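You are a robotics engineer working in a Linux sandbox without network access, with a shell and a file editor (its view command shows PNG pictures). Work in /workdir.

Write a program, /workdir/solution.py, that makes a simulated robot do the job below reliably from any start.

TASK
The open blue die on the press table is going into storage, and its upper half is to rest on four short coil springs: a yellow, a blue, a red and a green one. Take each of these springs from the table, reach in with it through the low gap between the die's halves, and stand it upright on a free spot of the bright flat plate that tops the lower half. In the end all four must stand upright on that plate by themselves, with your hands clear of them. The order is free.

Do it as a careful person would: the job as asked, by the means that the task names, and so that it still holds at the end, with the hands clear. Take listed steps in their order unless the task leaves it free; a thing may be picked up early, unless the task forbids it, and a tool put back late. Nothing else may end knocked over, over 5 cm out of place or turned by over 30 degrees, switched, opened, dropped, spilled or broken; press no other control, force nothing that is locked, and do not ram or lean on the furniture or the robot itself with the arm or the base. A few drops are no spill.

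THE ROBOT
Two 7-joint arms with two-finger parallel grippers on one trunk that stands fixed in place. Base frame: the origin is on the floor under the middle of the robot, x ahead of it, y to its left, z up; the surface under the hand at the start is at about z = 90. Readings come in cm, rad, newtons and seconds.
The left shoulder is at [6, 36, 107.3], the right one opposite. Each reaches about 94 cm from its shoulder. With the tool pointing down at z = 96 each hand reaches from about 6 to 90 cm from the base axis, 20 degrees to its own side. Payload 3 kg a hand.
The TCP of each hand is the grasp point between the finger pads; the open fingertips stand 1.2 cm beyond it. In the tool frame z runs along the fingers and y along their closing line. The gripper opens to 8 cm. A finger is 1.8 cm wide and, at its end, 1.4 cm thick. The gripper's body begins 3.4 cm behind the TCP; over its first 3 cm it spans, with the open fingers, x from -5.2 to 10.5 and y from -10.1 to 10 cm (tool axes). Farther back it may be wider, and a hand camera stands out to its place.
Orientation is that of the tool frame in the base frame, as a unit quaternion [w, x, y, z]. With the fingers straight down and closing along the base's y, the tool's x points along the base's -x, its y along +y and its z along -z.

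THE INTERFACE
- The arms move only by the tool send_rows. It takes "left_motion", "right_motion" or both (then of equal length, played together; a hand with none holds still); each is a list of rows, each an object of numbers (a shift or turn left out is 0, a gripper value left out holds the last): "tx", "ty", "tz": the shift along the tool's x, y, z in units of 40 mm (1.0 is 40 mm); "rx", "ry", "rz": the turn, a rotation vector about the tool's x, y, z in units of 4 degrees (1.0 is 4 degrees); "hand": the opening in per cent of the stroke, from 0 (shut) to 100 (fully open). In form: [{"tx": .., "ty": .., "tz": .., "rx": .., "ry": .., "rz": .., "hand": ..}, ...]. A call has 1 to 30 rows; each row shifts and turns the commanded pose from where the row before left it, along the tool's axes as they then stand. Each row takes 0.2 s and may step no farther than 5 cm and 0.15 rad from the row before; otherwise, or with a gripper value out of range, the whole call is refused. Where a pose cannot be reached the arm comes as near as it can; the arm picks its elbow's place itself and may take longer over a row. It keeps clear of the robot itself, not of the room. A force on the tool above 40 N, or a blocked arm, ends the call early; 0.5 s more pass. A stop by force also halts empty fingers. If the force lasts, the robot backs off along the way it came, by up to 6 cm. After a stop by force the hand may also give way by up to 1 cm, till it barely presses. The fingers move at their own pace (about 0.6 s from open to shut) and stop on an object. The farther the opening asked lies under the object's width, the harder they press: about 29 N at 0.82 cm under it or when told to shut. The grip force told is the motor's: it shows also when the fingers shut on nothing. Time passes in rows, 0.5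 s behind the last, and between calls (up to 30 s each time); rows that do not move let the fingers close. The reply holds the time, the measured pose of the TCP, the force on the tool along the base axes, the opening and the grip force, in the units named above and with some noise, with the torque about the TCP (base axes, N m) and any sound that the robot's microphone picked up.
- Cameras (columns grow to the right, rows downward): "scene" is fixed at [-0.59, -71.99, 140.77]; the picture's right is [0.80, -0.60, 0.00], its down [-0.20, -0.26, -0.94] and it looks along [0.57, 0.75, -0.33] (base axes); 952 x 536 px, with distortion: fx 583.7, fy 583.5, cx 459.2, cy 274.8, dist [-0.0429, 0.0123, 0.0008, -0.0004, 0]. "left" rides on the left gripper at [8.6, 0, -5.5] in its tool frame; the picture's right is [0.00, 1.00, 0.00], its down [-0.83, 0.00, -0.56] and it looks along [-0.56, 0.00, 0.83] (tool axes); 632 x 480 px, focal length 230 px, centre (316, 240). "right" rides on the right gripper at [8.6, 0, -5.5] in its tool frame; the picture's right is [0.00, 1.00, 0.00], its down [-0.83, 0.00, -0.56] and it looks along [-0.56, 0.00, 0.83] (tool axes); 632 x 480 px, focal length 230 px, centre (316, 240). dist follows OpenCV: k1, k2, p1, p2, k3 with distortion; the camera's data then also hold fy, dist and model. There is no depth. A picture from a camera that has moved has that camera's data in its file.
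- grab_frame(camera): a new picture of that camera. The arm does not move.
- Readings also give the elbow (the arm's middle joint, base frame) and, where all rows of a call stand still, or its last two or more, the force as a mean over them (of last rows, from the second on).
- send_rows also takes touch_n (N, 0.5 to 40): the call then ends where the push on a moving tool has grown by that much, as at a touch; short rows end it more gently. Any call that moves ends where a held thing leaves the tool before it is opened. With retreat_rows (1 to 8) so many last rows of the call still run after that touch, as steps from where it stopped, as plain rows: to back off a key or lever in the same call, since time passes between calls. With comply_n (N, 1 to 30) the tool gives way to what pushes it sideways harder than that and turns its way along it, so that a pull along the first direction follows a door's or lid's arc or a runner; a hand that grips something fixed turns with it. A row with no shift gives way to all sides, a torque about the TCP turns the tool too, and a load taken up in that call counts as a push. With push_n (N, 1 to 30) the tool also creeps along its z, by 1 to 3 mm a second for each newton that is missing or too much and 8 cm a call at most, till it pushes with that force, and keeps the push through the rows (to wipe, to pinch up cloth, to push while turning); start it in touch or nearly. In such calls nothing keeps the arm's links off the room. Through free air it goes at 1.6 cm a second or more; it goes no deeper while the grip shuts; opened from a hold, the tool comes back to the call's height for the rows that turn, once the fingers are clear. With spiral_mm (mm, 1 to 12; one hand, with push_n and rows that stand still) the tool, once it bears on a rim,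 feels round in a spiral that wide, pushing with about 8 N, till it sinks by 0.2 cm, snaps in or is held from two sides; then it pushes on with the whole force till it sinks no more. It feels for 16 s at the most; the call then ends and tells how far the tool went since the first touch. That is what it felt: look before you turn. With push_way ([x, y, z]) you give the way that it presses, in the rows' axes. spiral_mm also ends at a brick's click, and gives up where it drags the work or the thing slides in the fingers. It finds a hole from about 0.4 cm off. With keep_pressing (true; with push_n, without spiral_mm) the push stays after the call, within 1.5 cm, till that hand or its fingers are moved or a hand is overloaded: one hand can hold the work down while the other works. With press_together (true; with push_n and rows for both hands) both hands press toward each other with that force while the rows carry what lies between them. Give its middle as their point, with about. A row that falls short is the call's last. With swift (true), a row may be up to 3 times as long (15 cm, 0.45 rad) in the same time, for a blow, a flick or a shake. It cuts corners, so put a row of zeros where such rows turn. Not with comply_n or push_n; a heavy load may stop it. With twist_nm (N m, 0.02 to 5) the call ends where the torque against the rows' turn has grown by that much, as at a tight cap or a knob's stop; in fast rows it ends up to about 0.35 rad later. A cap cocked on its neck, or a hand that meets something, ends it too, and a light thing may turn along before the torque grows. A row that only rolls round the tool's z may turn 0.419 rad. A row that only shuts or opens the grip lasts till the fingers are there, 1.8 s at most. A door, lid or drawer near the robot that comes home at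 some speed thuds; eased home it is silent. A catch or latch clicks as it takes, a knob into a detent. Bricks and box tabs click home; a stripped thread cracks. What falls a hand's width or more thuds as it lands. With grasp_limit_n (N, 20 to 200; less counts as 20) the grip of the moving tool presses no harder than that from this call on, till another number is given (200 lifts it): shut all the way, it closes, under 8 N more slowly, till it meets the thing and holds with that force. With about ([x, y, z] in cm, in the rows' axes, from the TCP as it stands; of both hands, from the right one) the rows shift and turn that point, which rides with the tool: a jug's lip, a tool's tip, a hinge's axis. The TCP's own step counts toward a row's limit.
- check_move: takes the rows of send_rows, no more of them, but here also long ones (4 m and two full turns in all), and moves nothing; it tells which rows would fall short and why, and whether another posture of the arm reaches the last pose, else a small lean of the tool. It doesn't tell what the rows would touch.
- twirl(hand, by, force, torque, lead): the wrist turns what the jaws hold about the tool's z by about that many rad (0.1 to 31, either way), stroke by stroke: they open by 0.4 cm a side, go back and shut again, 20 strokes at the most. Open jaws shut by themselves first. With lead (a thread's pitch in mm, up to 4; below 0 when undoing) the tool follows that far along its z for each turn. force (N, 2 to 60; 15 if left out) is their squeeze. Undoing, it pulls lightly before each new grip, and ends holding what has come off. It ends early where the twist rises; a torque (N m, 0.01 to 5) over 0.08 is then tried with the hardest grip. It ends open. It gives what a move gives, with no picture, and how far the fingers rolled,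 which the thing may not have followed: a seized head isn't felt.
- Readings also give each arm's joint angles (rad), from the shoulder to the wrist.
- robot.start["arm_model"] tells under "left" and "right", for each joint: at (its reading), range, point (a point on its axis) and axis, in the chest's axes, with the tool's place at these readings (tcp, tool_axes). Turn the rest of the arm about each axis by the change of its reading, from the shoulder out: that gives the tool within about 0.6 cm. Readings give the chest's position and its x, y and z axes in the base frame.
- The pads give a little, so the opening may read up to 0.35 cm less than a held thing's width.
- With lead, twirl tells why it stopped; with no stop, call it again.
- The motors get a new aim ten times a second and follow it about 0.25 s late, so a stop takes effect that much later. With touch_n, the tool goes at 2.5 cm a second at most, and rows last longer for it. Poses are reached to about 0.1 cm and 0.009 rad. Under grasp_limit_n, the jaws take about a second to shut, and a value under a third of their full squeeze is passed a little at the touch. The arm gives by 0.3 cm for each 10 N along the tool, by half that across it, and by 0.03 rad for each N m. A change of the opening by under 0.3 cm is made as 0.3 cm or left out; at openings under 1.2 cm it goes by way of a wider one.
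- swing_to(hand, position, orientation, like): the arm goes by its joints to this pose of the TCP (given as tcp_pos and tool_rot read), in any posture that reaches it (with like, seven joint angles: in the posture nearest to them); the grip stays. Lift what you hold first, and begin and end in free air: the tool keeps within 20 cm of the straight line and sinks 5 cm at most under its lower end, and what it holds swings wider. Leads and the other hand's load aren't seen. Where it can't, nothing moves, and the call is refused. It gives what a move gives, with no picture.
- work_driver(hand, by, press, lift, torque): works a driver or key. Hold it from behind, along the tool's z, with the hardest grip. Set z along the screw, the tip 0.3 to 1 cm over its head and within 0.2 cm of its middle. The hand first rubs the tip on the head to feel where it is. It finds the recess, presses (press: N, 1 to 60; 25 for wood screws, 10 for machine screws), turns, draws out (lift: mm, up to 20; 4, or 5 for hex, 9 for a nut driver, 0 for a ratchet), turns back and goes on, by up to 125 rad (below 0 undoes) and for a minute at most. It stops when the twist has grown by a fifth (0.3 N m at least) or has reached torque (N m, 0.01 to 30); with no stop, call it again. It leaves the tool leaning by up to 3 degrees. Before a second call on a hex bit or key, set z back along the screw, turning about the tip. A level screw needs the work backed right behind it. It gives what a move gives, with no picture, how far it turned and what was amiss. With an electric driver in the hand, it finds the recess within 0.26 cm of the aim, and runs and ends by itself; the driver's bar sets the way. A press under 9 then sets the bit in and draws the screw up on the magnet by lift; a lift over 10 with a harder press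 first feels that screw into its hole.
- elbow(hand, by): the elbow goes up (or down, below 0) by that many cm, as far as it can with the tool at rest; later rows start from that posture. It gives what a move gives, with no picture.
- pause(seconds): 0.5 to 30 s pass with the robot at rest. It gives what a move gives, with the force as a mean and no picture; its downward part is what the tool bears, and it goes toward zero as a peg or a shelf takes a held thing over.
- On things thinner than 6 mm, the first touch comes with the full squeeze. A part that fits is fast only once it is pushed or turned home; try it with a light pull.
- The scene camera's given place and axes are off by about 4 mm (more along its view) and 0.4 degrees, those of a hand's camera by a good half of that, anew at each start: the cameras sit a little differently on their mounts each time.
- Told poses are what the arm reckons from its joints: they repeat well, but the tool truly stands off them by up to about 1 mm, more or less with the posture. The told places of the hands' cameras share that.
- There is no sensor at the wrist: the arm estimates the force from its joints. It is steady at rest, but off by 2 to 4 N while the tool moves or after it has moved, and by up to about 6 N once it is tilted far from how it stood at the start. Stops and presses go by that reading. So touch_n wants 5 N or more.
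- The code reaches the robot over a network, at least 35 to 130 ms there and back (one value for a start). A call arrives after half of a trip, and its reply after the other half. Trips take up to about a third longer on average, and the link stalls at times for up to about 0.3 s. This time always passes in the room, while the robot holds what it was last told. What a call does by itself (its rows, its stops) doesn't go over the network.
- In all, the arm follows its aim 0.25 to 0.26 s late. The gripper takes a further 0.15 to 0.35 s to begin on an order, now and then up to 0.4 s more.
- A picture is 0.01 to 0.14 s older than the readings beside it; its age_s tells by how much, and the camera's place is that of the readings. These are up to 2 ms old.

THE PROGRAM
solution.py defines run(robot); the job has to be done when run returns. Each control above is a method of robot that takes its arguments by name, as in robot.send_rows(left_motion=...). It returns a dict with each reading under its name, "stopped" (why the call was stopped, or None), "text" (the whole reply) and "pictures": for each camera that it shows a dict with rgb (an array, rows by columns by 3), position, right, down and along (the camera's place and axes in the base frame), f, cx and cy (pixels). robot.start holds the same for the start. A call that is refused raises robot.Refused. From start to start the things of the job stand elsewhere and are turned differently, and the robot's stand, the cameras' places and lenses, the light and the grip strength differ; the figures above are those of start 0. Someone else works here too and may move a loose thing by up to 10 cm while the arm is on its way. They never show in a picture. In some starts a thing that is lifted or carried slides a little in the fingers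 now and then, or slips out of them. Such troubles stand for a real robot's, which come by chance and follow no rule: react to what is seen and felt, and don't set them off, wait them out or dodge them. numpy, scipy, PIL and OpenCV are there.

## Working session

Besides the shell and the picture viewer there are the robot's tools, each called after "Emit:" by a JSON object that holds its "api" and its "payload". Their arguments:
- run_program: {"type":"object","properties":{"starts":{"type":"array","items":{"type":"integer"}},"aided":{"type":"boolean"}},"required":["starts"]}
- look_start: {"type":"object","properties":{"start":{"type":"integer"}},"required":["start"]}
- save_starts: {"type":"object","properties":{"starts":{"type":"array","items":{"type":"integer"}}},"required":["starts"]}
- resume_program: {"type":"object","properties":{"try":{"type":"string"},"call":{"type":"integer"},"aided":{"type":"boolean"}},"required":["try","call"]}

Start 0 reads:
t: 0.0
left_tcp_pos: [51.19, 14.7, 134.66]
left_tool_rot: [-0.001, 0.001, 1.0, 0.0]
left_ft_force: [0.0, 0.0, 0.0]
left_torque: [0.0, 0.0, 0.0]
left_gripper_width: 8.0
left_grasp_force: 0.1
left_joint angles: [0.347, -0.094, 0.086, 1.463, 0.009, 1.775, 0.431]
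left_elbow: [10.6, 33.6, 139.49]
right_tcp_pos: [38.55, -13.91, 141.42]
right_tool_rot: [0.001, 0.0, 1.0, 0.001]
right_ft_force: [0.0, 0.0, 0.0]
right_torque: [0.0, 0.0, 0.0]
right_gripper_width: 8.0
right_grasp_force: 0.1
right_joint angles: [0.401, -0.318, 0.138, 1.496, 0.047, 1.958, 0.55]
right_elbow: [3.6, -35.81, 139.91]
chest position: [0.01, 0.0, 107.3]
chest axes: [[1.0, -0.0002, 0.0], [0.0002, 1.0, 0.0], [0.0, 0.0, 1.0]]
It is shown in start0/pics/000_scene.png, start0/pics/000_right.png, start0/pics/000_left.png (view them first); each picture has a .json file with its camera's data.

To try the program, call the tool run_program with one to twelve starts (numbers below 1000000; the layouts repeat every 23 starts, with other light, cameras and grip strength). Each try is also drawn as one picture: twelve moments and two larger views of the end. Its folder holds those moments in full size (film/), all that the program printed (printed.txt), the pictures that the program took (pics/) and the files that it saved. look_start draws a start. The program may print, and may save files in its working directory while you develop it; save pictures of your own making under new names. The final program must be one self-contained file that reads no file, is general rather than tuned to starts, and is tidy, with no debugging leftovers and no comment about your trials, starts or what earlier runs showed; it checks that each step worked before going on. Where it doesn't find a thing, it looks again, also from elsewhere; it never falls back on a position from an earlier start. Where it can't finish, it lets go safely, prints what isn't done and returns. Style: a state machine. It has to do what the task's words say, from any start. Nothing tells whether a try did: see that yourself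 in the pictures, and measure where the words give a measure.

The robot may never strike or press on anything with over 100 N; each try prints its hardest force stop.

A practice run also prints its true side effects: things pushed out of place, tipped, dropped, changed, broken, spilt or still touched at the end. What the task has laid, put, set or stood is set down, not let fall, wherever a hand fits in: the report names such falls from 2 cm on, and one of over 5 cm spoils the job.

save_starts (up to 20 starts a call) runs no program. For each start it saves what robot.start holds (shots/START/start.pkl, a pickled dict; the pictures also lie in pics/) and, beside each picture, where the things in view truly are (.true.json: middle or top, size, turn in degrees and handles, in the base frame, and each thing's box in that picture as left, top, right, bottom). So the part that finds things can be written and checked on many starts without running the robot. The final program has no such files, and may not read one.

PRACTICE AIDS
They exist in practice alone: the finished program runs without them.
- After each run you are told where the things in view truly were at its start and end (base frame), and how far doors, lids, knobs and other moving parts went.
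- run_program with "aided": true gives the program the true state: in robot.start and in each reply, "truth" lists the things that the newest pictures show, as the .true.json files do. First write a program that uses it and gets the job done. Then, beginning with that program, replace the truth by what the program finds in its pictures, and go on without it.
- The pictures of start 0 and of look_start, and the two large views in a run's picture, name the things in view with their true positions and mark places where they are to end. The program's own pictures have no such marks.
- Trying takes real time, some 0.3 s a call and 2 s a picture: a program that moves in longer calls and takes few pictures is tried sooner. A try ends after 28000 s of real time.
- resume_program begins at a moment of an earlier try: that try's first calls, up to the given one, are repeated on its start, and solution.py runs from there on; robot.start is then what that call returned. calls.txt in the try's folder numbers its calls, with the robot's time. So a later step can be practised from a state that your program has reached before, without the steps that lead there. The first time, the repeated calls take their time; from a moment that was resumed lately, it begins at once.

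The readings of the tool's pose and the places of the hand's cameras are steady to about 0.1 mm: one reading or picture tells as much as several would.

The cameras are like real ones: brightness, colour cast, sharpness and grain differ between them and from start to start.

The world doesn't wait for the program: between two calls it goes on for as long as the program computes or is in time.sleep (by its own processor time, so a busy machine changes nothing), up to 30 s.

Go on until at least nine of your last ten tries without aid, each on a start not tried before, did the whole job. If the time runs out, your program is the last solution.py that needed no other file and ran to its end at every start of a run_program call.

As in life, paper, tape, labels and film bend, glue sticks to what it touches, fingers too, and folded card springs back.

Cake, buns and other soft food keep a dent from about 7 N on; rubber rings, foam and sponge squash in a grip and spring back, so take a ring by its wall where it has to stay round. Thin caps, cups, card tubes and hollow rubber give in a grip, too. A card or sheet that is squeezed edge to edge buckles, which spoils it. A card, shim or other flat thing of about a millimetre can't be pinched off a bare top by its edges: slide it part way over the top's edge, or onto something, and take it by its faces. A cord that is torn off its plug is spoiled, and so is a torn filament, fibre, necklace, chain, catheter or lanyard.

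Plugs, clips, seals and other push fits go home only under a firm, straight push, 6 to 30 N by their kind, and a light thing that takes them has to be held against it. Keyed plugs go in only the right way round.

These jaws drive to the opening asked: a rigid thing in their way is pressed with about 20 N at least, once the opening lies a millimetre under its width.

```bash
cd /workdir; ls -laR . | head -50; cat start0/pics/*.json; nproc; free -g; python3 -c "import cv2, numpy, scipy; print(cv2.__version__, numpy.__version__, scipy.__version__)"
```

```text
.:
total 16
drwxr-xr-x  4 agent agent 4096 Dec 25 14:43 .
drwxr-xr-x 22 root  root  4096 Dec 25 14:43 ..
drwxr-xr-x  2 agent agent 4096 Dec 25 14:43 pics
drwxr-xr-x  3 agent agent 4096 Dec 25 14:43 start0

./pics:
total 8
drwxr-xr-x 2 agent agent 4096 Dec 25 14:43 .
drwxr-xr-x 4 agent agent 4096 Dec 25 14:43 ..

./start0:
total 12
drwxr-xr-x 3 agent agent 4096 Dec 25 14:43 .
drwxr-xr-x 4 agent agent 4096 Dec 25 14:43 ..
drwxr-xr-x 2 agent agent 4096 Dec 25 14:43 pics

./start0/pics:
total 1444
drwxr-xr-x 2 agent agent   4096 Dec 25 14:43 .
drwxr-xr-x 3 agent agent   4096 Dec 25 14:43 ..
-rw-r--r-- 1 agent agent    192 Jan  1  1970 000_left.json
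-rw-r--r-- 1 agent agent 412225 Jan  1  1970 000_left.png
-rw-r--r-- 1 agent agent    190 Jan  1  1970 000_right.json
-rw-r--r-- 1 agent agent 384142 Jan  1  1970 000_right.png
-rw-r--r-- 1 agent agent    276 Jan  1  1970 000_scene.json
-rw-r--r-- 1 agent agent 658060 Jan  1  1970 000_scene.png
{"position": [42.65, 14.78, 140.2], "right": [-0.0002, 1.0, -0.0012], "down": [0.8278, 0.0009, 0.561], "along": [0.561, -0.0008, -0.8278], "f": 229.6, "cx": 316.0, "cy": 240.0, "age_s": 0.016}{"position": [29.94, -13.96, 146.81], "right": [-0.0017, 1.0, 0.0], "down": [0.8263, 0.0014, 0.5633], "along": [0.5633, 0.001, -0.8263], "f": 229.6, "cx": 316.0, "cy": 240.0, "age_s": 0.023}{"position": [-0.59, -71.99, 140.77], "right": [0.7973, -0.6036, 0.0], "down": [-0.1977, -0.2611, -0.9449], "along": [0.5703, 0.7533, -0.3275], "f": 583.7, "cx": 459.2, "cy": 274.8, "fy": 583.5, "dist": [-0.0429, 0.0123, 0.0008, -0.0004, 0], "model": "radial", "age_s": 0.082}2
               total        used        free      shared  buff/cache   available
Mem:               3           0           3           0           0           3
Swap:              0           0           0
4.12.0 2.3.5 1.16.1
```

View /workdir/start0/pics/000_scene.png

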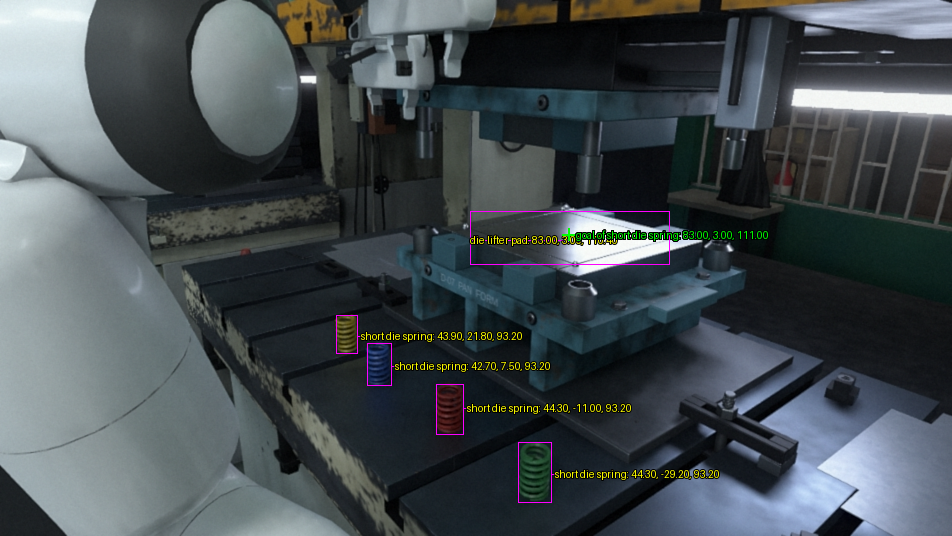

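View /workdir/start0/pics/000_right.png

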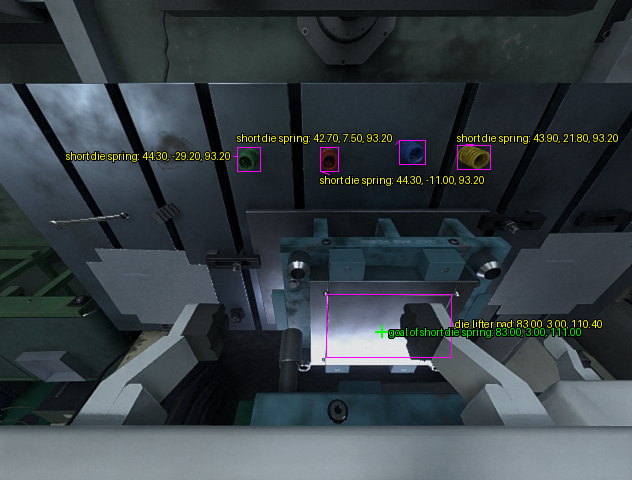

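View /workdir/start0/pics/000_left.png

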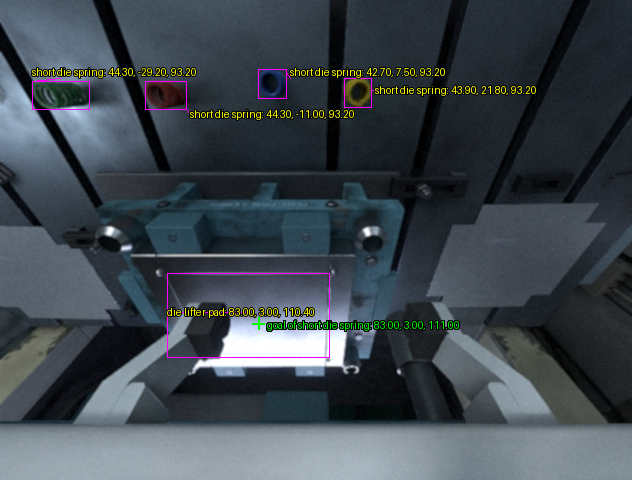

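Emit:
{"api": "save_starts", "payload": {"starts": [0,1,2,3,4,5,6,7,8,9,10,11,12,13,14,15,16,17,18,19]}}

```text
shots/0: start.pkl, pics/000_scene.true.json, pics/000_right.true.json, pics/000_left.true.json
shots/1: start.pkl, pics/000_scene.true.json, pics/000_right.true.json, pics/000_left.true.json
shots/2: start.pkl, pics/000_scene.true.json, pics/000_right.true.json, pics/000_left.true.json
shots/3: start.pkl, pics/000_scene.true.json, pics/000_right.true.json, pics/000_left.true.json
shots/4: start.pkl, pics/000_scene.true.json, pics/000_right.true.json, pics/000_left.true.json
shots/5: start.pkl, pics/000_scene.true.json, pics/000_right.true.json, pics/000_left.true.json
shots/6: start.pkl, pics/000_scene.true.json, pics/000_right.true.json, pics/000_left.true.json
shots/7: start.pkl, pics/000_scene.true.json, pics/000_right.true.json, pics/000_left.true.json
shots/8: start.pkl, pics/000_scene.true.json, pics/000_right.true.json, pics/000_left.true.json
shots/9: start.pkl, pics/000_scene.true.json, pics/000_right.true.json, pics/000_left.true.json
shots/10: start.pkl, pics/000_scene.true.json, pics/000_right.true.json, pics/000_left.true.json
shots/11: start.pkl, pics/000_scene.true.json, pics/000_right.true.json, pics/000_left.true.json
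shots/12: start.pkl, pics/000_scene.true.json, pics/000_right.true.json, pics/000_left.true.json
shots/13: start.pkl, pics/000_scene.true.json, pics/000_right.true.json, pics/000_left.true.json
shots/14: start.pkl, pics/000_scene.true.json, pics/000_right.true.json, pics/000_left.true.json
shots/15: start.pkl, pics/000_scene.true.json, pics/000_right.true.json, pics/000_left.true.json
shots/16: start.pkl, pics/000_scene.true.json, pics/000_right.true.json, pics/000_left.true.json
shots/17: start.pkl, pics/000_scene.true.json, pics/000_right.true.json, pics/000_left.true.json
shots/18: start.pkl, pics/000_scene.true.json, pics/000_right.true.json, pics/000_left.true.json
shots/19: start.pkl, pics/000_scene.true.json, pics/000_right.true.json, pics/000_left.true.json
```

```bash
cd /workdir; ls -R shots/0; cat shots/0/pics/000_scene.true.json; echo; python3 -c "
import pickle,pprint
d=pickle.load(open('shots/0/start.pkl','rb'))
for k,v in d.items():
    if k=='pictures':
        for c,p in v.items():
            print(c,{a:(b if a!='rgb' else b.shape) for a,b in p.items()})
    else: print(k); pprint.pprint(v,width=200)
"
```

```text
shots/0:
pics
start.pkl

shots/0/pics:
000_left.json
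000_left.png
000_left.true.json
000_right.json
000_right.png
000_right.true.json
000_scene.json
000_scene.png
000_scene.true.json
{"time_s": 0.0, "things": [{"name": "short die spring", "centre": [43.9, 21.8, 93.2], "size": [3.9, 3.9, 6.4], "yaw": 24.0, "tilt": 0, "foot_top_z": [90.0, 96.4], "box": [336, 315, 357, 353]}, {"name": "die nest", "top": [83.0, 3.0, 111.0], "size": [39.2, 37.7], "yaw": -90.0}, {"name": "short die spring", "centre": [44.3, -29.2, 93.2], "size": [3.9, 3.9, 6.4], "yaw": -148.0, "tilt": 0, "foot_top_z": [90.0, 96.4], "box": [518, 442, 551, 502]}, {"name": "short die spring", "centre": [42.7, 7.5, 93.2], "size": [3.9, 3.9, 6.4], "yaw": 71.0, "tilt": 0, "foot_top_z": [90.0, 96.4], "box": [367, 343, 391, 385]}, {"name": "short die spring", "centre": [44.3, -11.0, 93.2], "size": [3.9, 3.9, 6.4], "yaw": 127.0, "tilt": 0, "foot_top_z": [90.0, 96.4], "box": [436, 384, 463, 434]}, {"name": "die lifter pad", "centre": [83.0, 3.0, 110.4], "moves": "slides", "axis": [0.0, 0.0, -1.0], "now": -0.0, "shut_open": [0.0, 5.2], "box": [470, 211, 669, 264]}]}
stopped
None
text
('t: 0.0\n'
 'left_tcp_pos: [51.19, 14.7, 134.66]\n'
 'left_tool_rot: [-0.001, 0.001, 1.0, 0.0]\n'
 'left_ft_force: [0.0, 0.0, 0.0]\n'
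 'left_torque: [0.0, 0.0, 0.0]\n'
 'left_gripper_width: 8.0\n'
 'left_grasp_force: 0.1\n'
 'left_joint angles: [0.347, -0.094, 0.086, 1.463, 0.009, 1.775, 0.431]\n'
 'left_elbow: [10.6, 33.6, 139.49]\n'
 'right_tcp_pos: [38.55, -13.91, 141.42]\n'
 'right_tool_rot: [0.001, 0.0, 1.0, 0.001]\n'
 'right_ft_force: [0.0, 0.0, 0.0]\n'
 'right_torque: [0.0, 0.0, 0.0]\n'
 'right_gripper_width: 8.0\n'
 'right_grasp_force: 0.1\n'
 'right_joint angles: [0.401, -0.318, 0.138, 1.496, 0.047, 1.958, 0.55]\n'
 'right_elbow: [3.6, -35.81, 139.91]\n'
 'chest position: [0.01, 0.0, 107.3]\n'
 'chest axes: [[1.0, -0.0002, 0.0], [0.0002, 1.0, 0.0], [0.0, 0.0, 1.0]]')
t
0.0
left_tcp_pos
[51.19, 14.7, 134.66]
left_tool_rot
[-0.001, 0.001, 1.0, 0.0]
left_ft_force
[0.0, 0.0, 0.0]
left_torque
[0.0, 0.0, 0.0]
left_gripper_width
8.0
left_grasp_force
0.1
left_joint angles
[0.347, -0.094, 0.086, 1.463, 0.009, 1.775, 0.431]
left_elbow
[10.6, 33.6, 139.49]
right_tcp_pos
[38.55, -13.91, 141.42]
right_tool_rot
[0.001, 0.0, 1.0, 0.001]
right_ft_force
[0.0, 0.0, 0.0]
right_torque
[0.0, 0.0, 0.0]
right_gripper_width
8.0
right_grasp_force
0.1
right_joint angles
[0.401, -0.318, 0.138, 1.496, 0.047, 1.958, 0.55]
right_elbow
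[3.6, -35.81, 139.91]
chest position
[0.01, 0.0, 107.3]
chest axes
[[1.0, -0.0002, 0.0], [0.0002, 1.0, 0.0], [0.0, 0.0, 1.0]]
scene {'position': array([ -0.59, -71.99, 140.77]), 'right': array([ 0.7973, -0.6036,  0.    ]), 'down': array([-0.1977, -0.2611, -0.9449]), 'along': array([ 0.5703,  0.7533, -0.3275]), 'f': 583.7, 'cx': 459.2, 'cy': 274.8, 'fy': 583.5, 'dist': array([-0.0429,  0.0123,  0.0008, -0.0004,  0.    ]), 'model': 'radial', 'age_s': 0.082, 'rgb': (536, 952, 3)}
right {'position': array([ 29.94, -13.96, 146.81]), 'right': array([-0.0017,  1.    ,  0.    ]), 'down': array([0.8263, 0.0014, 0.5633]), 'along': array([ 0.5633,  0.001 , -0.8263]), 'f': 229.6, 'cx': 316.0, 'cy': 240.0, 'age_s': 0.023, 'rgb': (480, 632, 3)}
left {'position': array([ 42.65,  14.78, 140.2 ]), 'right': array([-2.0e-04,  1.0e+00, -1.2e-03]), 'down': array([0.8278, 0.0009, 0.561 ]), 'along': array([ 5.610e-01, -8.000e-04, -8.278e-01]), 'f': 229.6, 'cx': 316.0, 'cy': 240.0, 'age_s': 0.016, 'rgb': (480, 632, 3)}
arm_model
{'left': {'at': [0.34697, -0.09495, 0.08517, 1.46224, 0.00908, 1.77517, 0.43162],
          'axis': [[0.0, 0.0, -1.0], [0.3401, 0.9404, 0.0], [0.0892, -0.0323, -0.9955], [0.4185, 0.9082, 0.0081], [-0.8888, 0.4114, -0.2018], [0.4202, 0.9074, -0.0008], [0.0014, 0.0002, 1.0]],
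          'point': [[6.0, 36.0, 0.0], [6.0, 36.0, 0.0], [3.18, 37.02, 31.46], [10.64, 33.58, 32.24], [43.23, 18.42, 48.07], [43.23, 18.42, 48.07], [51.2, 14.72, 37.36]],
          'range': [[-2.86234, 2.86234], [-1.72788, 1.72788], [-2.86234, 2.86234], [0.10472, 3.03687], [-2.86234, 2.86234], [-0.57596, 3.12414], [-3.64774, 2.07694]],
          'slides': [False, False, False, False, False, False, False],
          'tcp': [51.18, 14.71, 27.36],
          'tool_axes': [[-1.0, 0.002, 0.0014], [0.002, 1.0, -0.0002], [-0.0014, -0.0002, -1.0]]},
 'right': {'at': [0.40125, -0.31765, 0.13771, 1.49522, 0.04677, 1.95913, 0.55013],
           'axis': [[0.0, 0.0, 1.0], [-0.3905, 0.9206, 0.0], [-0.2875, -0.122, 0.95], [-0.5068, 0.861, -0.0428], [0.7887, 0.4832, 0.3801], [-0.5226, 0.8526, 0.0004], [0.0011, 0.0012, -1.0]],
           'point': [[6.0, -36.0, 0.0], [6.0, -36.0, 0.0], [-3.08, -39.85, 30.02], [3.62, -35.78, 32.57], [31.04, -18.54, 54.79], [31.04, -18.54, 54.79], [38.55, -13.93, 44.1]],
           'range': [[-2.86234, 2.86234], [-1.72788, 1.72788], [-2.86234, 2.86234], [0.10472, 3.03687], [-2.86234, 2.86234], [-0.57596, 3.12414], [-3.64774, 2.07694]],
           'slides': [False, False, False, False, False, False, False],
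           'tcp': [38.56, -13.91, 34.1],
           'tool_axes': [[-1.0, 0.0003, -0.0011], [0.0003, 1.0, 0.0012], [0.0011, 0.0012, -1.0]]}}
```

```bash
cd /workdir; cat > /tmp/summ.py <<'E'
import pickle,json,glob,sys,os
import numpy as np
for s in sorted(int(x) for x in os.listdir('shots')):
    d=pickle.load(open(f'shots/{s}/start.pkl','rb'))
    th={}
    for c in ('scene','left','right'):
        for t in json.load(open(f'shots/{s}/pics/000_{c}.true.json'))['things']:
            th[(t['name'],tuple(t.get('centre',t.get('top'))))]=t
    print(s,'L',d['left_tcp_pos'],'R',d['right_tcp_pos'],'chest',d['chest position'],d['chest axes'][0], 'cam',d['pictures']['scene']['position'],d['pictures']['scene']['f'],d['pictures']['left']['f'])
    for k,t in sorted(th.items()):
        print('    ',k,t.get('size'),t.get('yaw'),t.get('tilt'),t.get('foot_top_z'),t.get('shut_open'))
E
python3 /tmp/summ.py
```

```text
0 L [51.19, 14.7, 134.66] R [38.55, -13.91, 141.42] chest [0.01, 0.0, 107.3] [1.0, -0.0002, 0.0] cam [ -0.59 -71.99 140.77] 583.7 229.6
     ('die lifter pad', (83.0, 3.0, 110.4)) None None None None [0.0, 5.2]
     ('die nest', (83.0, 3.0, 111.0)) [39.2, 37.7] -90.0 None None None
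     ('short die spring', (42.7, 7.5, 93.2)) [3.9, 3.9, 6.4] 71.0 0 [90.0, 96.4] None
     ('short die spring', (43.9, 21.8, 93.2)) [3.9, 3.9, 6.4] 24.0 0 [90.0, 96.4] None
     ('short die spring', (44.3, -29.2, 93.2)) [3.9, 3.9, 6.4] -148.0 0 [90.0, 96.4] None
     ('short die spring', (44.3, -11.0, 93.2)) [3.9, 3.9, 6.4] 127.0 0 [90.0, 96.4] None
1 L [44.48, 19.47, 136.11] R [43.04, -22.43, 134.62] chest [-0.0, -0.0, 107.31] [1.0, -0.0002, 0.0] cam [  7.22 -72.42 149.23] 692.8 229.6
     ('die nest', (83.0, -2.0, 111.0)) [39.2, 37.7] -90.0 None None None
     ('short die spring', (41.5, -16.1, 93.2)) [3.9, 3.9, 6.4] -73.0 0 [90.0, 96.4] None
     ('short die spring', (42.2, 0.3, 93.2)) [3.9, 3.9, 6.4] -24.0 0 [90.0, 96.4] None
     ('short die spring', (43.0, -8.6, 93.2)) [3.9, 3.9, 6.4] -90.0 0 [90.0, 96.4] None
     ('short die spring', (43.0, 17.8, 93.2)) [3.9, 3.9, 6.4] -85.0 0 [90.0, 96.4] None
2 L [43.0, 22.45, 138.8] R [32.25, -9.56, 142.92] chest [0.01, -0.01, 107.32] [1.0, -0.0002, 0.0] cam [ 50.46 -90.52 138.06] 600.1 229.6
     ('die nest', (78.0, 3.0, 111.0)) [39.2, 37.7] -90.0 None None None
     ('short die spring', (39.1, 12.0, 93.2)) [3.9, 3.9, 6.4] 121.0 0 [90.0, 96.4] None
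     ('short die spring', (39.9, -10.0, 93.2)) [3.9, 3.9, 6.4] 103.0 0 [90.0, 96.4] None
     ('short die spring', (40.0, -25.4, 93.2)) [3.9, 3.9, 6.4] -150.0 0 [90.0, 96.4] None
     ('short die spring', (40.2, 29.3, 93.2)) [3.9, 3.9, 6.4] -87.0 0 [90.0, 96.4] None
3 L [39.61, 10.77, 138.44] R [43.58, -21.38, 139.94] chest [-0.0, -0.02, 107.28] [1.0, 0.0, 0.0] cam [ 23.54 -92.14 135.57] 608.2 229.6
     ('die nest', (78.0, -2.0, 111.0)) [39.2, 37.7] -90.0 None None None
     ('short die spring', (37.8, -30.8, 93.2)) [3.9, 3.9, 6.4] -157.0 0 [90.0, 96.4] None
     ('short die spring', (38.2, -15.3, 93.2)) [3.9, 3.9, 6.4] 27.0 0 [90.0, 96.4] None
     ('short die spring', (38.3, 25.5, 93.2)) [3.9, 3.9, 6.4] 117.0 0 [90.0, 96.4] None
     ('short die spring', (39.5, 3.8, 93.2)) [3.9, 3.9, 6.4] -112.0 0 [90.0, 96.4] None
4 L [32.89, 6.79, 142.5] R [44.1, -20.18, 135.41] chest [-0.01, 0.01, 107.3] [1.0, 0.0, 0.0] cam [ 69.22 -89.87 137.74] 672.7 229.6
     ('die nest', (78.0, 3.0, 111.0)) [39.2, 37.7] -90.0 None None None
     ('short die spring', (38.3, -11.1, 93.2)) [3.9, 3.9, 6.4] -91.0 0 [90.0, 96.4] None
     ('short die spring', (39.0, -25.1, 93.2)) [3.9, 3.9, 6.4] -143.0 0 [90.0, 96.4] None
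     ('short die spring', (39.0, 8.4, 93.2)) [3.9, 3.9, 6.4] -109.0 0 [90.0, 96.4] None
     ('short die spring', (39.5, -4.9, 93.2)) [3.9, 3.9, 6.4] 159.0 0 [90.0, 96.4] None
5 L [45.76, 16.26, 134.82] R [36.92, -18.0, 143.33] chest [0.01, -0.0, 107.29] [1.0, 0.0, 0.0] cam [ 27.48  87.65 136.31] 605.2 229.6
     ('die nest', (88.0, -2.0, 111.0)) [39.2, 37.7] -90.0 None None None
     ('short die spring', (45.3, -27.9, 93.2)) [3.9, 3.9, 6.4] -121.0 0 [90.0, 96.4] None
     ('short die spring', (46.0, 5.7, 93.2)) [3.9, 3.9, 6.4] 151.0 0 [90.0, 96.4] None
     ('short die spring', (46.5, -10.7, 93.2)) [3.9, 3.9, 6.4] -66.0 0 [90.0, 96.4] None
     ('short die spring', (47.0, 28.2, 93.2)) [3.9, 3.9, 6.4] 118.0 0 [90.0, 96.4] None
6 L [42.96, 22.62, 138.58] R [38.43, -14.33, 142.57] chest [0.0, -0.0, 107.3] [1.0, -0.0002, 0.0] cam [ 54.09 -90.02 141.39] 618.1 229.6
     ('die nest', (83.0, 3.0, 111.0)) [39.2, 37.7] -90.0 None None None
     ('short die spring', (44.3, 26.6, 93.2)) [3.9, 3.9, 6.4] -159.0 0 [90.0, 96.4] None
     ('short die spring', (45.3, 13.7, 93.2)) [3.9, 3.9, 6.4] -57.0 0 [90.0, 96.4] None
     ('short die spring', (45.9, -3.9, 93.2)) [3.9, 3.9, 6.4] -177.0 0 [90.0, 96.4] None
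     ('short die spring', (46.5, -26.1, 93.2)) [3.9, 3.9, 6.4] -166.0 0 [90.0, 96.4] None
7 L [42.81, 22.82, 140.74] R [40.27, -7.68, 134.87] chest [-0.01, -0.01, 107.29] [1.0, -0.0002, 0.0] cam [ -0.5   77.81 152.13] 612.1 229.6
     ('die nest', (78.0, 8.0, 111.0)) [39.2, 37.7] -90.0 None None None
     ('short die spring', (36.1, 34.2, 93.2)) [3.9, 3.9, 6.4] 83.0 0 [90.0, 96.4] None
     ('short die spring', (36.5, 14.6, 93.2)) [3.9, 3.9, 6.4] -97.0 0 [90.0, 96.4] None
     ('short die spring', (36.9, -3.1, 93.2)) [3.9, 3.9, 6.4] -129.0 0 [90.0, 96.4] None
     ('short die spring', (38.0, -19.5, 93.2)) [3.9, 3.9, 6.4] 48.0 0 [90.0, 96.4] None
8 L [42.81, 22.86, 138.88] R [43.7, -21.01, 137.23] chest [-0.01, -0.0, 107.29] [1.0, 0.0, 0.0] cam [ 18.27 125.53 140.86] 706.2 229.6
     ('die nest', (78.0, -2.0, 111.0)) [39.2, 37.7] -90.0 None None None
     ('short die spring', (38.8, -16.9, 93.2)) [3.9, 3.9, 6.4] 150.0 0 [90.0, 96.4] None
     ('short die spring', (39.4, 26.0, 93.2)) [3.9, 3.9, 6.4] -48.0 0 [90.0, 96.4] None
     ('short die spring', (39.8, -10.1, 93.2)) [3.9, 3.9, 6.4] -98.0 0 [90.0, 96.4] None
     ('short die spring', (40.2, 5.9, 93.2)) [3.9, 3.9, 6.4] -5.0 0 [90.0, 96.4] None
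9 L [35.88, 19.89, 145.1] R [47.03, -12.07, 137.54] chest [0.01, -0.0, 107.3] [1.0, -0.0002, 0.0] cam [ 36.7  -74.18 150.58] 659.8 229.6
     ('die nest', (83.0, 8.0, 111.0)) [39.2, 37.7] -90.0 None None None
     ('short die spring', (42.6, -7.4, 93.2)) [3.9, 3.9, 6.4] 28.0 0 [90.0, 96.4] None
     ('short die spring', (44.2, 0.2, 93.2)) [3.9, 3.9, 6.4] 172.0 0 [90.0, 96.4] None
     ('short die spring', (44.7, 15.3, 93.2)) [3.9, 3.9, 6.4] 39.0 0 [90.0, 96.4] None
     ('short die spring', (44.8, 30.4, 93.2)) [3.9, 3.9, 6.4] -159.0 0 [90.0, 96.4] None
10 L [48.75, 25.0, 140.41] R [40.34, -7.68, 137.68] chest [-0.01, 0.0, 107.29] [1.0, -0.0002, 0.0] cam [ 42.82  99.68 145.96] 634.4 229.6
     ('die nest', (83.0, 8.0, 111.0)) [39.2, 37.7] -90.0 None None None
     ('short die spring', (41.5, -18.4, 93.2)) [3.9, 3.9, 6.4] -140.0 0 [90.0, 96.4] None
     ('short die spring', (41.9, 35.1, 93.2)) [3.9, 3.9, 6.4] 73.0 0 [90.0, 96.4] None
     ('short die spring', (42.6, -6.3, 93.2)) [3.9, 3.9, 6.4] -19.0 0 [90.0, 96.4] None
     ('short die spring', (43.0, 10.1, 93.2)) [3.9, 3.9, 6.4] 5.0 0 [90.0, 96.4] None
11 L [48.19, 24.93, 137.29] R [46.8, -12.71, 137.02] chest [-0.0, -0.01, 107.3] [1.0, -0.0002, 0.0] cam [ 71.69 -89.35 138.84] 658.5 229.6
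     ('die nest', (83.0, 8.0, 111.0)) [39.2, 37.7] -90.0 None None None
     ('short die spring', (42.3, -21.8, 93.2)) [3.9, 3.9, 6.4] 80.0 0 [90.0, 96.4] None
     ('short die spring', (43.0, 11.9, 93.2)) [3.9, 3.9, 6.4] -161.0 0 [90.0, 96.4] None
     ('short die spring', (43.9, 26.6, 93.2)) [3.9, 3.9, 6.4] 14.0 0 [90.0, 96.4] None
     ('short die spring', (44.3, -5.7, 93.2)) [3.9, 3.9, 6.4] -23.0 0 [90.0, 96.4] None
12 L [37.79, 16.02, 144.02] R [42.73, -22.99, 141.71] chest [0.0, 0.03, 107.31] [1.0, -0.0002, 0.0] cam [ 47.51  84.64 151.35] 642.7 229.6
     ('die nest', (83.0, 3.0, 111.0)) [39.2, 37.7] -90.0 None None None
     ('short die spring', (41.9, -29.0, 93.2)) [3.9, 3.9, 6.4] -7.0 0 [90.0, 96.4] None
     ('short die spring', (42.2, -7.9, 93.2)) [3.9, 3.9, 6.4] 43.0 0 [90.0, 96.4] None
     ('short die spring', (42.9, 0.1, 93.2)) [3.9, 3.9, 6.4] 77.0 0 [90.0, 96.4] None
     ('short die spring', (43.4, 22.3, 93.2)) [3.9, 3.9, 6.4] 29.0 0 [90.0, 96.4] None
13 L [43.79, 20.88, 134.86] R [47.74, -8.89, 135.02] chest [0.01, 0.0, 107.3] [1.0, -0.0002, 0.0] cam [ 55.06 -85.07 141.84] 678.5 229.6
     ('die lifter pad', (83.0, 3.0, 110.4)) None None None None [0.0, 5.2]
     ('die nest', (83.0, 3.0, 111.0)) [39.2, 37.7] -90.0 None None None
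     ('short die spring', (43.7, 6.7, 93.2)) [3.9, 3.9, 6.4] -166.0 0 [90.0, 96.4] None
     ('short die spring', (44.6, -8.1, 93.2)) [3.9, 3.9, 6.4] -27.0 0 [90.0, 96.4] None
     ('short die spring', (45.0, 22.0, 93.2)) [3.9, 3.9, 6.4] 135.0 0 [90.0, 96.4] None
     ('short die spring', (45.6, 13.9, 93.2)) [3.9, 3.9, 6.4] -152.0 0 [90.0, 96.4] None
14 L [31.88, 10.37, 144.36] R [45.0, -18.09, 139.13] chest [-0.01, 0.0, 107.29] [1.0, 0.0, 0.0] cam [ 79.32 124.4  150.85] 706.2 229.6
     ('die nest', (88.0, -2.0, 111.0)) [39.2, 37.7] -90.0 None None None
     ('short die spring', (48.1, 3.6, 93.2)) [3.9, 3.9, 6.4] 6.0 0 [90.0, 96.4] None
     ('short die spring', (48.3, -19.4, 93.2)) [3.9, 3.9, 6.4] 49.0 0 [90.0, 96.4] None
     ('short die spring', (49.7, 21.9, 93.2)) [3.9, 3.9, 6.4] 2.0 0 [90.0, 96.4] None
     ('short die spring', (49.9, -10.2, 93.2)) [3.9, 3.9, 6.4] 15.0 0 [90.0, 96.4] None
15 L [39.66, 27.96, 134.41] R [39.28, -11.91, 142.82] chest [-0.0, -0.01, 107.31] [1.0, 0.0, 0.0] cam [  78.16 -119.94  144.73] 706.2 229.6
     ('die nest', (83.0, 8.0, 111.0)) [39.2, 37.7] -90.0 None None None
     ('short die spring', (41.8, 3.5, 93.2)) [3.9, 3.9, 6.4] 159.0 0 [90.0, 96.4] None
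     ('short die spring', (43.0, 26.2, 93.2)) [3.9, 3.9, 6.4] -90.0 0 [90.0, 96.4] None
     ('short die spring', (43.6, 20.0, 93.2)) [3.9, 3.9, 6.4] 103.0 0 [90.0, 96.4] None
     ('short die spring', (44.0, -17.7, 93.2)) [3.9, 3.9, 6.4] 167.0 0 [90.0, 96.4] None
16 L [31.9, 10.45, 144.44] R [44.88, -31.41, 139.32] chest [0.02, -0.01, 107.29] [1.0, -0.0002, 0.0] cam [ 56.88  81.17 139.45] 631.7 229.6
     ('die nest', (83.0, -2.0, 111.0)) [39.2, 37.7] -90.0 None None None
     ('short die spring', (42.6, 9.5, 93.2)) [3.9, 3.9, 6.4] -59.0 0 [90.0, 96.4] None
     ('short die spring', (42.9, -34.1, 93.2)) [3.9, 3.9, 6.4] 47.0 0 [90.0, 96.4] None
     ('short die spring', (43.6, -15.0, 93.2)) [3.9, 3.9, 6.4] -123.0 0 [90.0, 96.4] None
     ('short die spring', (45.1, -4.8, 93.2)) [3.9, 3.9, 6.4] -25.0 0 [90.0, 96.4] None
17 L [39.84, 9.83, 139.21] R [43.45, -21.68, 142.98] chest [0.01, 0.0, 107.28] [1.0, -0.0002, 0.0] cam [ -2.32 108.99 140.12] 706.2 229.6
     ('die nest', (83.0, 3.0, 111.0)) [39.2, 37.7] -90.0 None None None
     ('short die spring', (41.3, -32.6, 93.2)) [3.9, 3.9, 6.4] -103.0 0 [90.0, 96.4] None
     ('short die spring', (41.5, -1.2, 93.2)) [3.9, 3.9, 6.4] 75.0 0 [90.0, 96.4] None
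     ('short die spring', (42.1, 22.6, 93.2)) [3.9, 3.9, 6.4] -122.0 0 [90.0, 96.4] None
     ('short die spring', (43.0, -8.8, 93.2)) [3.9, 3.9, 6.4] -90.0 0 [90.0, 96.4] None
18 L [43.24, 21.86, 142.16] R [42.98, -22.52, 140.17] chest [-0.01, -0.01, 107.3] [1.0, -0.0002, 0.0] cam [ 16.14 -80.23 151.02] 568.1 229.6
     ('die nest', (78.0, 3.0, 111.0)) [39.2, 37.7] -90.0 None None None
     ('short die spring', (37.5, -12.1, 93.2)) [3.9, 3.9, 6.4] -1.0 0 [90.0, 96.4] None
     ('short die spring', (37.6, -25.2, 93.2)) [3.9, 3.9, 6.4] 71.0 0 [90.0, 96.4] None
     ('short die spring', (38.0, 11.6, 93.2)) [3.9, 3.9, 6.4] -19.0 0 [90.0, 96.4] None
     ('short die spring', (38.3, 23.3, 93.2)) [3.9, 3.9, 6.4] 96.0 0 [90.0, 96.4] None
19 L [41.18, 25.65, 139.28] R [39.41, -11.47, 139.94] chest [-0.0, 0.0, 107.29] [1.0, 0.0, 0.0] cam [ 83.75 -89.02 135.51] 657.7 229.6
     ('die nest', (88.0, 8.0, 111.0)) [39.2, 37.7] -90.0 None None None
     ('short die spring', (47.8, 30.5, 93.2)) [3.9, 3.9, 6.4] -109.0 0 [90.0, 96.4] None
     ('short die spring', (49.0, -24.6, 93.2)) [3.9, 3.9, 6.4] 53.0 0 [90.0, 96.4] None
     ('short die spring', (49.0, 13.2, 93.2)) [3.9, 3.9, 6.4] -60.0 0 [90.0, 96.4] None
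     ('short die spring', (49.1, -6.4, 93.2)) [3.9, 3.9, 6.4] -142.0 0 [90.0, 96.4] None
```

```bash
cd /workdir; mkdir -p dev; cat > dev/mont.py <<'E'
import cv2,sys,numpy as np
def mont(files,cols,scale=1.0,labels=None):
    ims=[cv2.imread(f) if isinstance(f,str) else f for f in files]
    ims=[cv2.resize(i,None,fx=scale,fy=scale,interpolation=cv2.INTER_AREA if scale<1 else cv2.INTER_CUBIC) for i in ims]
    h=max(i.shape[0] for i in ims);w=max(i.shape[1] for i in ims)
    rows=(len(ims)+cols-1)//cols
    o=np.zeros((rows*h,cols*w,3),np.uint8)
    for k,i in enumerate(ims):
        r,c=divmod(k,cols);o[r*h:r*h+i.shape[0],c*w:c*w+i.shape[1]]=i
        if labels: cv2.putText(o,str(labels[k]),(c*w+4,r*h+16),0,0.55,(0,255,255),1)
    return o
E
python3 -c "
import sys; sys.path.insert(0,'dev')
from mont import *
cv2.imwrite('dev/m_scene.png',mont([f'shots/{s}/pics/000_scene.png' for s in range(1,13)],3,0.66,list(range(1,13))))
cv2.imwrite('dev/m_right.png',mont([f'shots/{s}/pics/000_right.png' for s in range(1,13)],4,0.75,list(range(1,13))))
"
```

```text
(no output)
```

View /workdir/dev/m_scene.png

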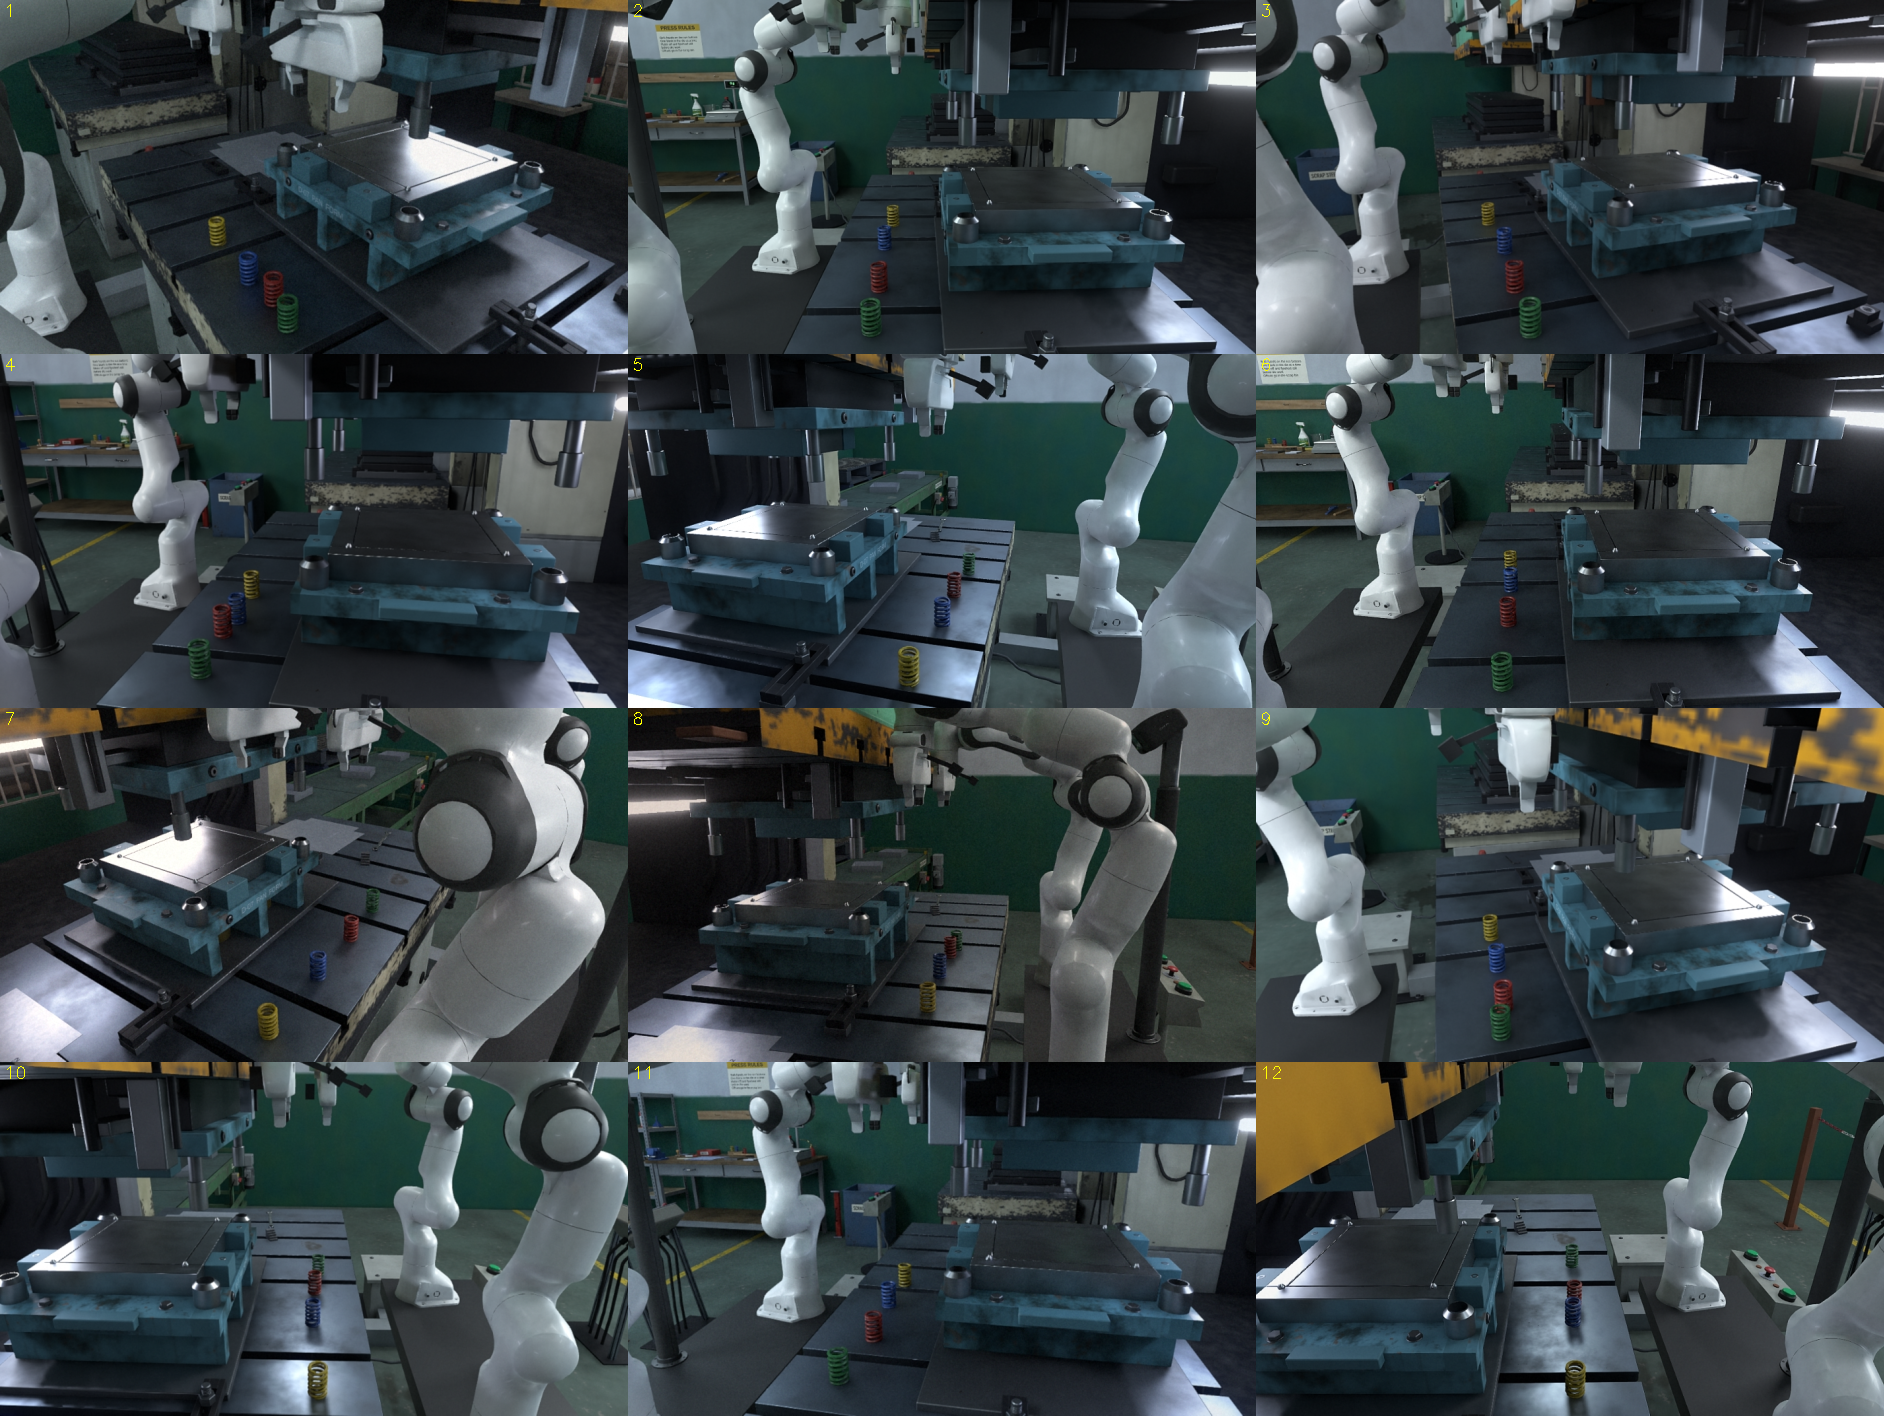

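View /workdir/dev/m_right.png

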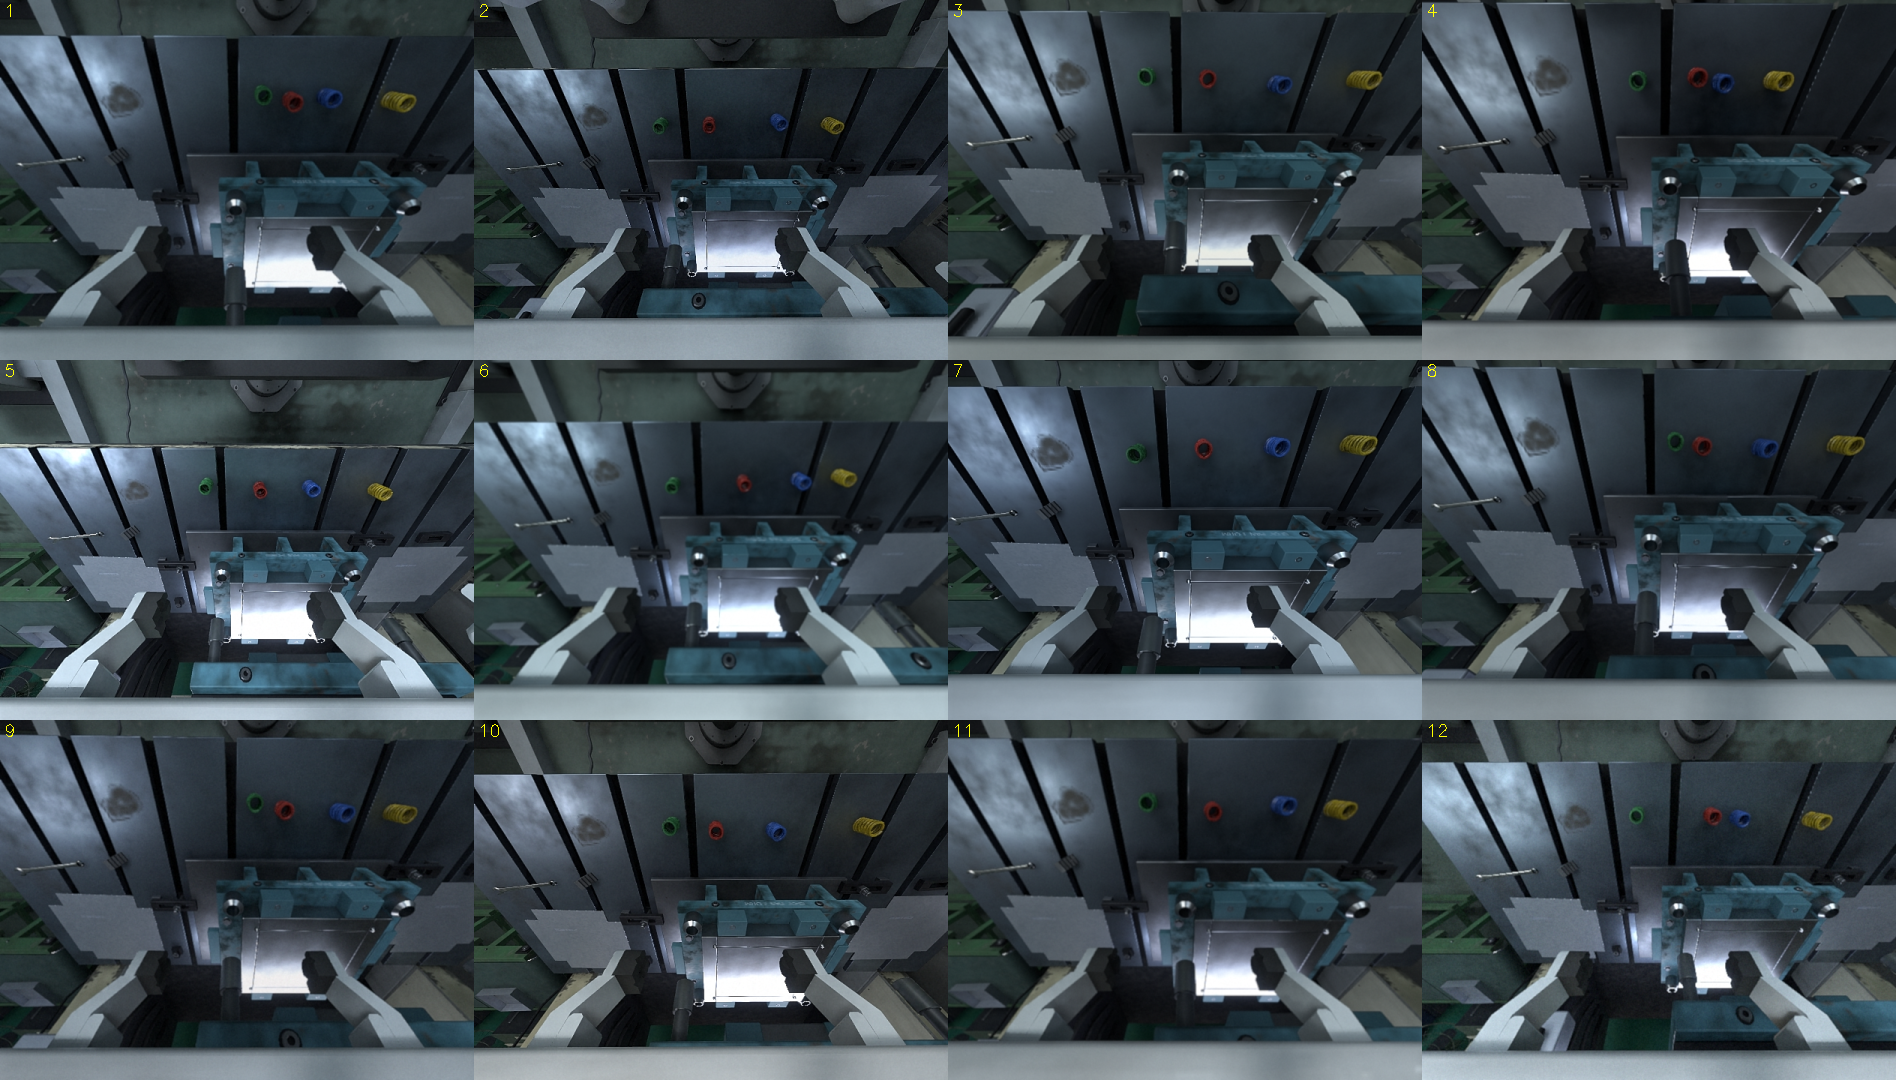

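```bash
cd /workdir; python3 -c "
import sys; sys.path.insert(0,'dev')
from mont import *
def g(s,c='scene'):
    i=cv2.imread(f'shots/{s}/pics/000_{c}.png'); return (255*(i/255.)**0.6).astype(np.uint8)
cv2.imwrite('dev/a.png',mont([g(s) for s in (15,14,19,17)],2,1,[15,14,19,17]))
cv2.imwrite('dev/b.png',mont([g(s) for s in (4,)],1,2,[4]))
"
```

```text
(no output)
```

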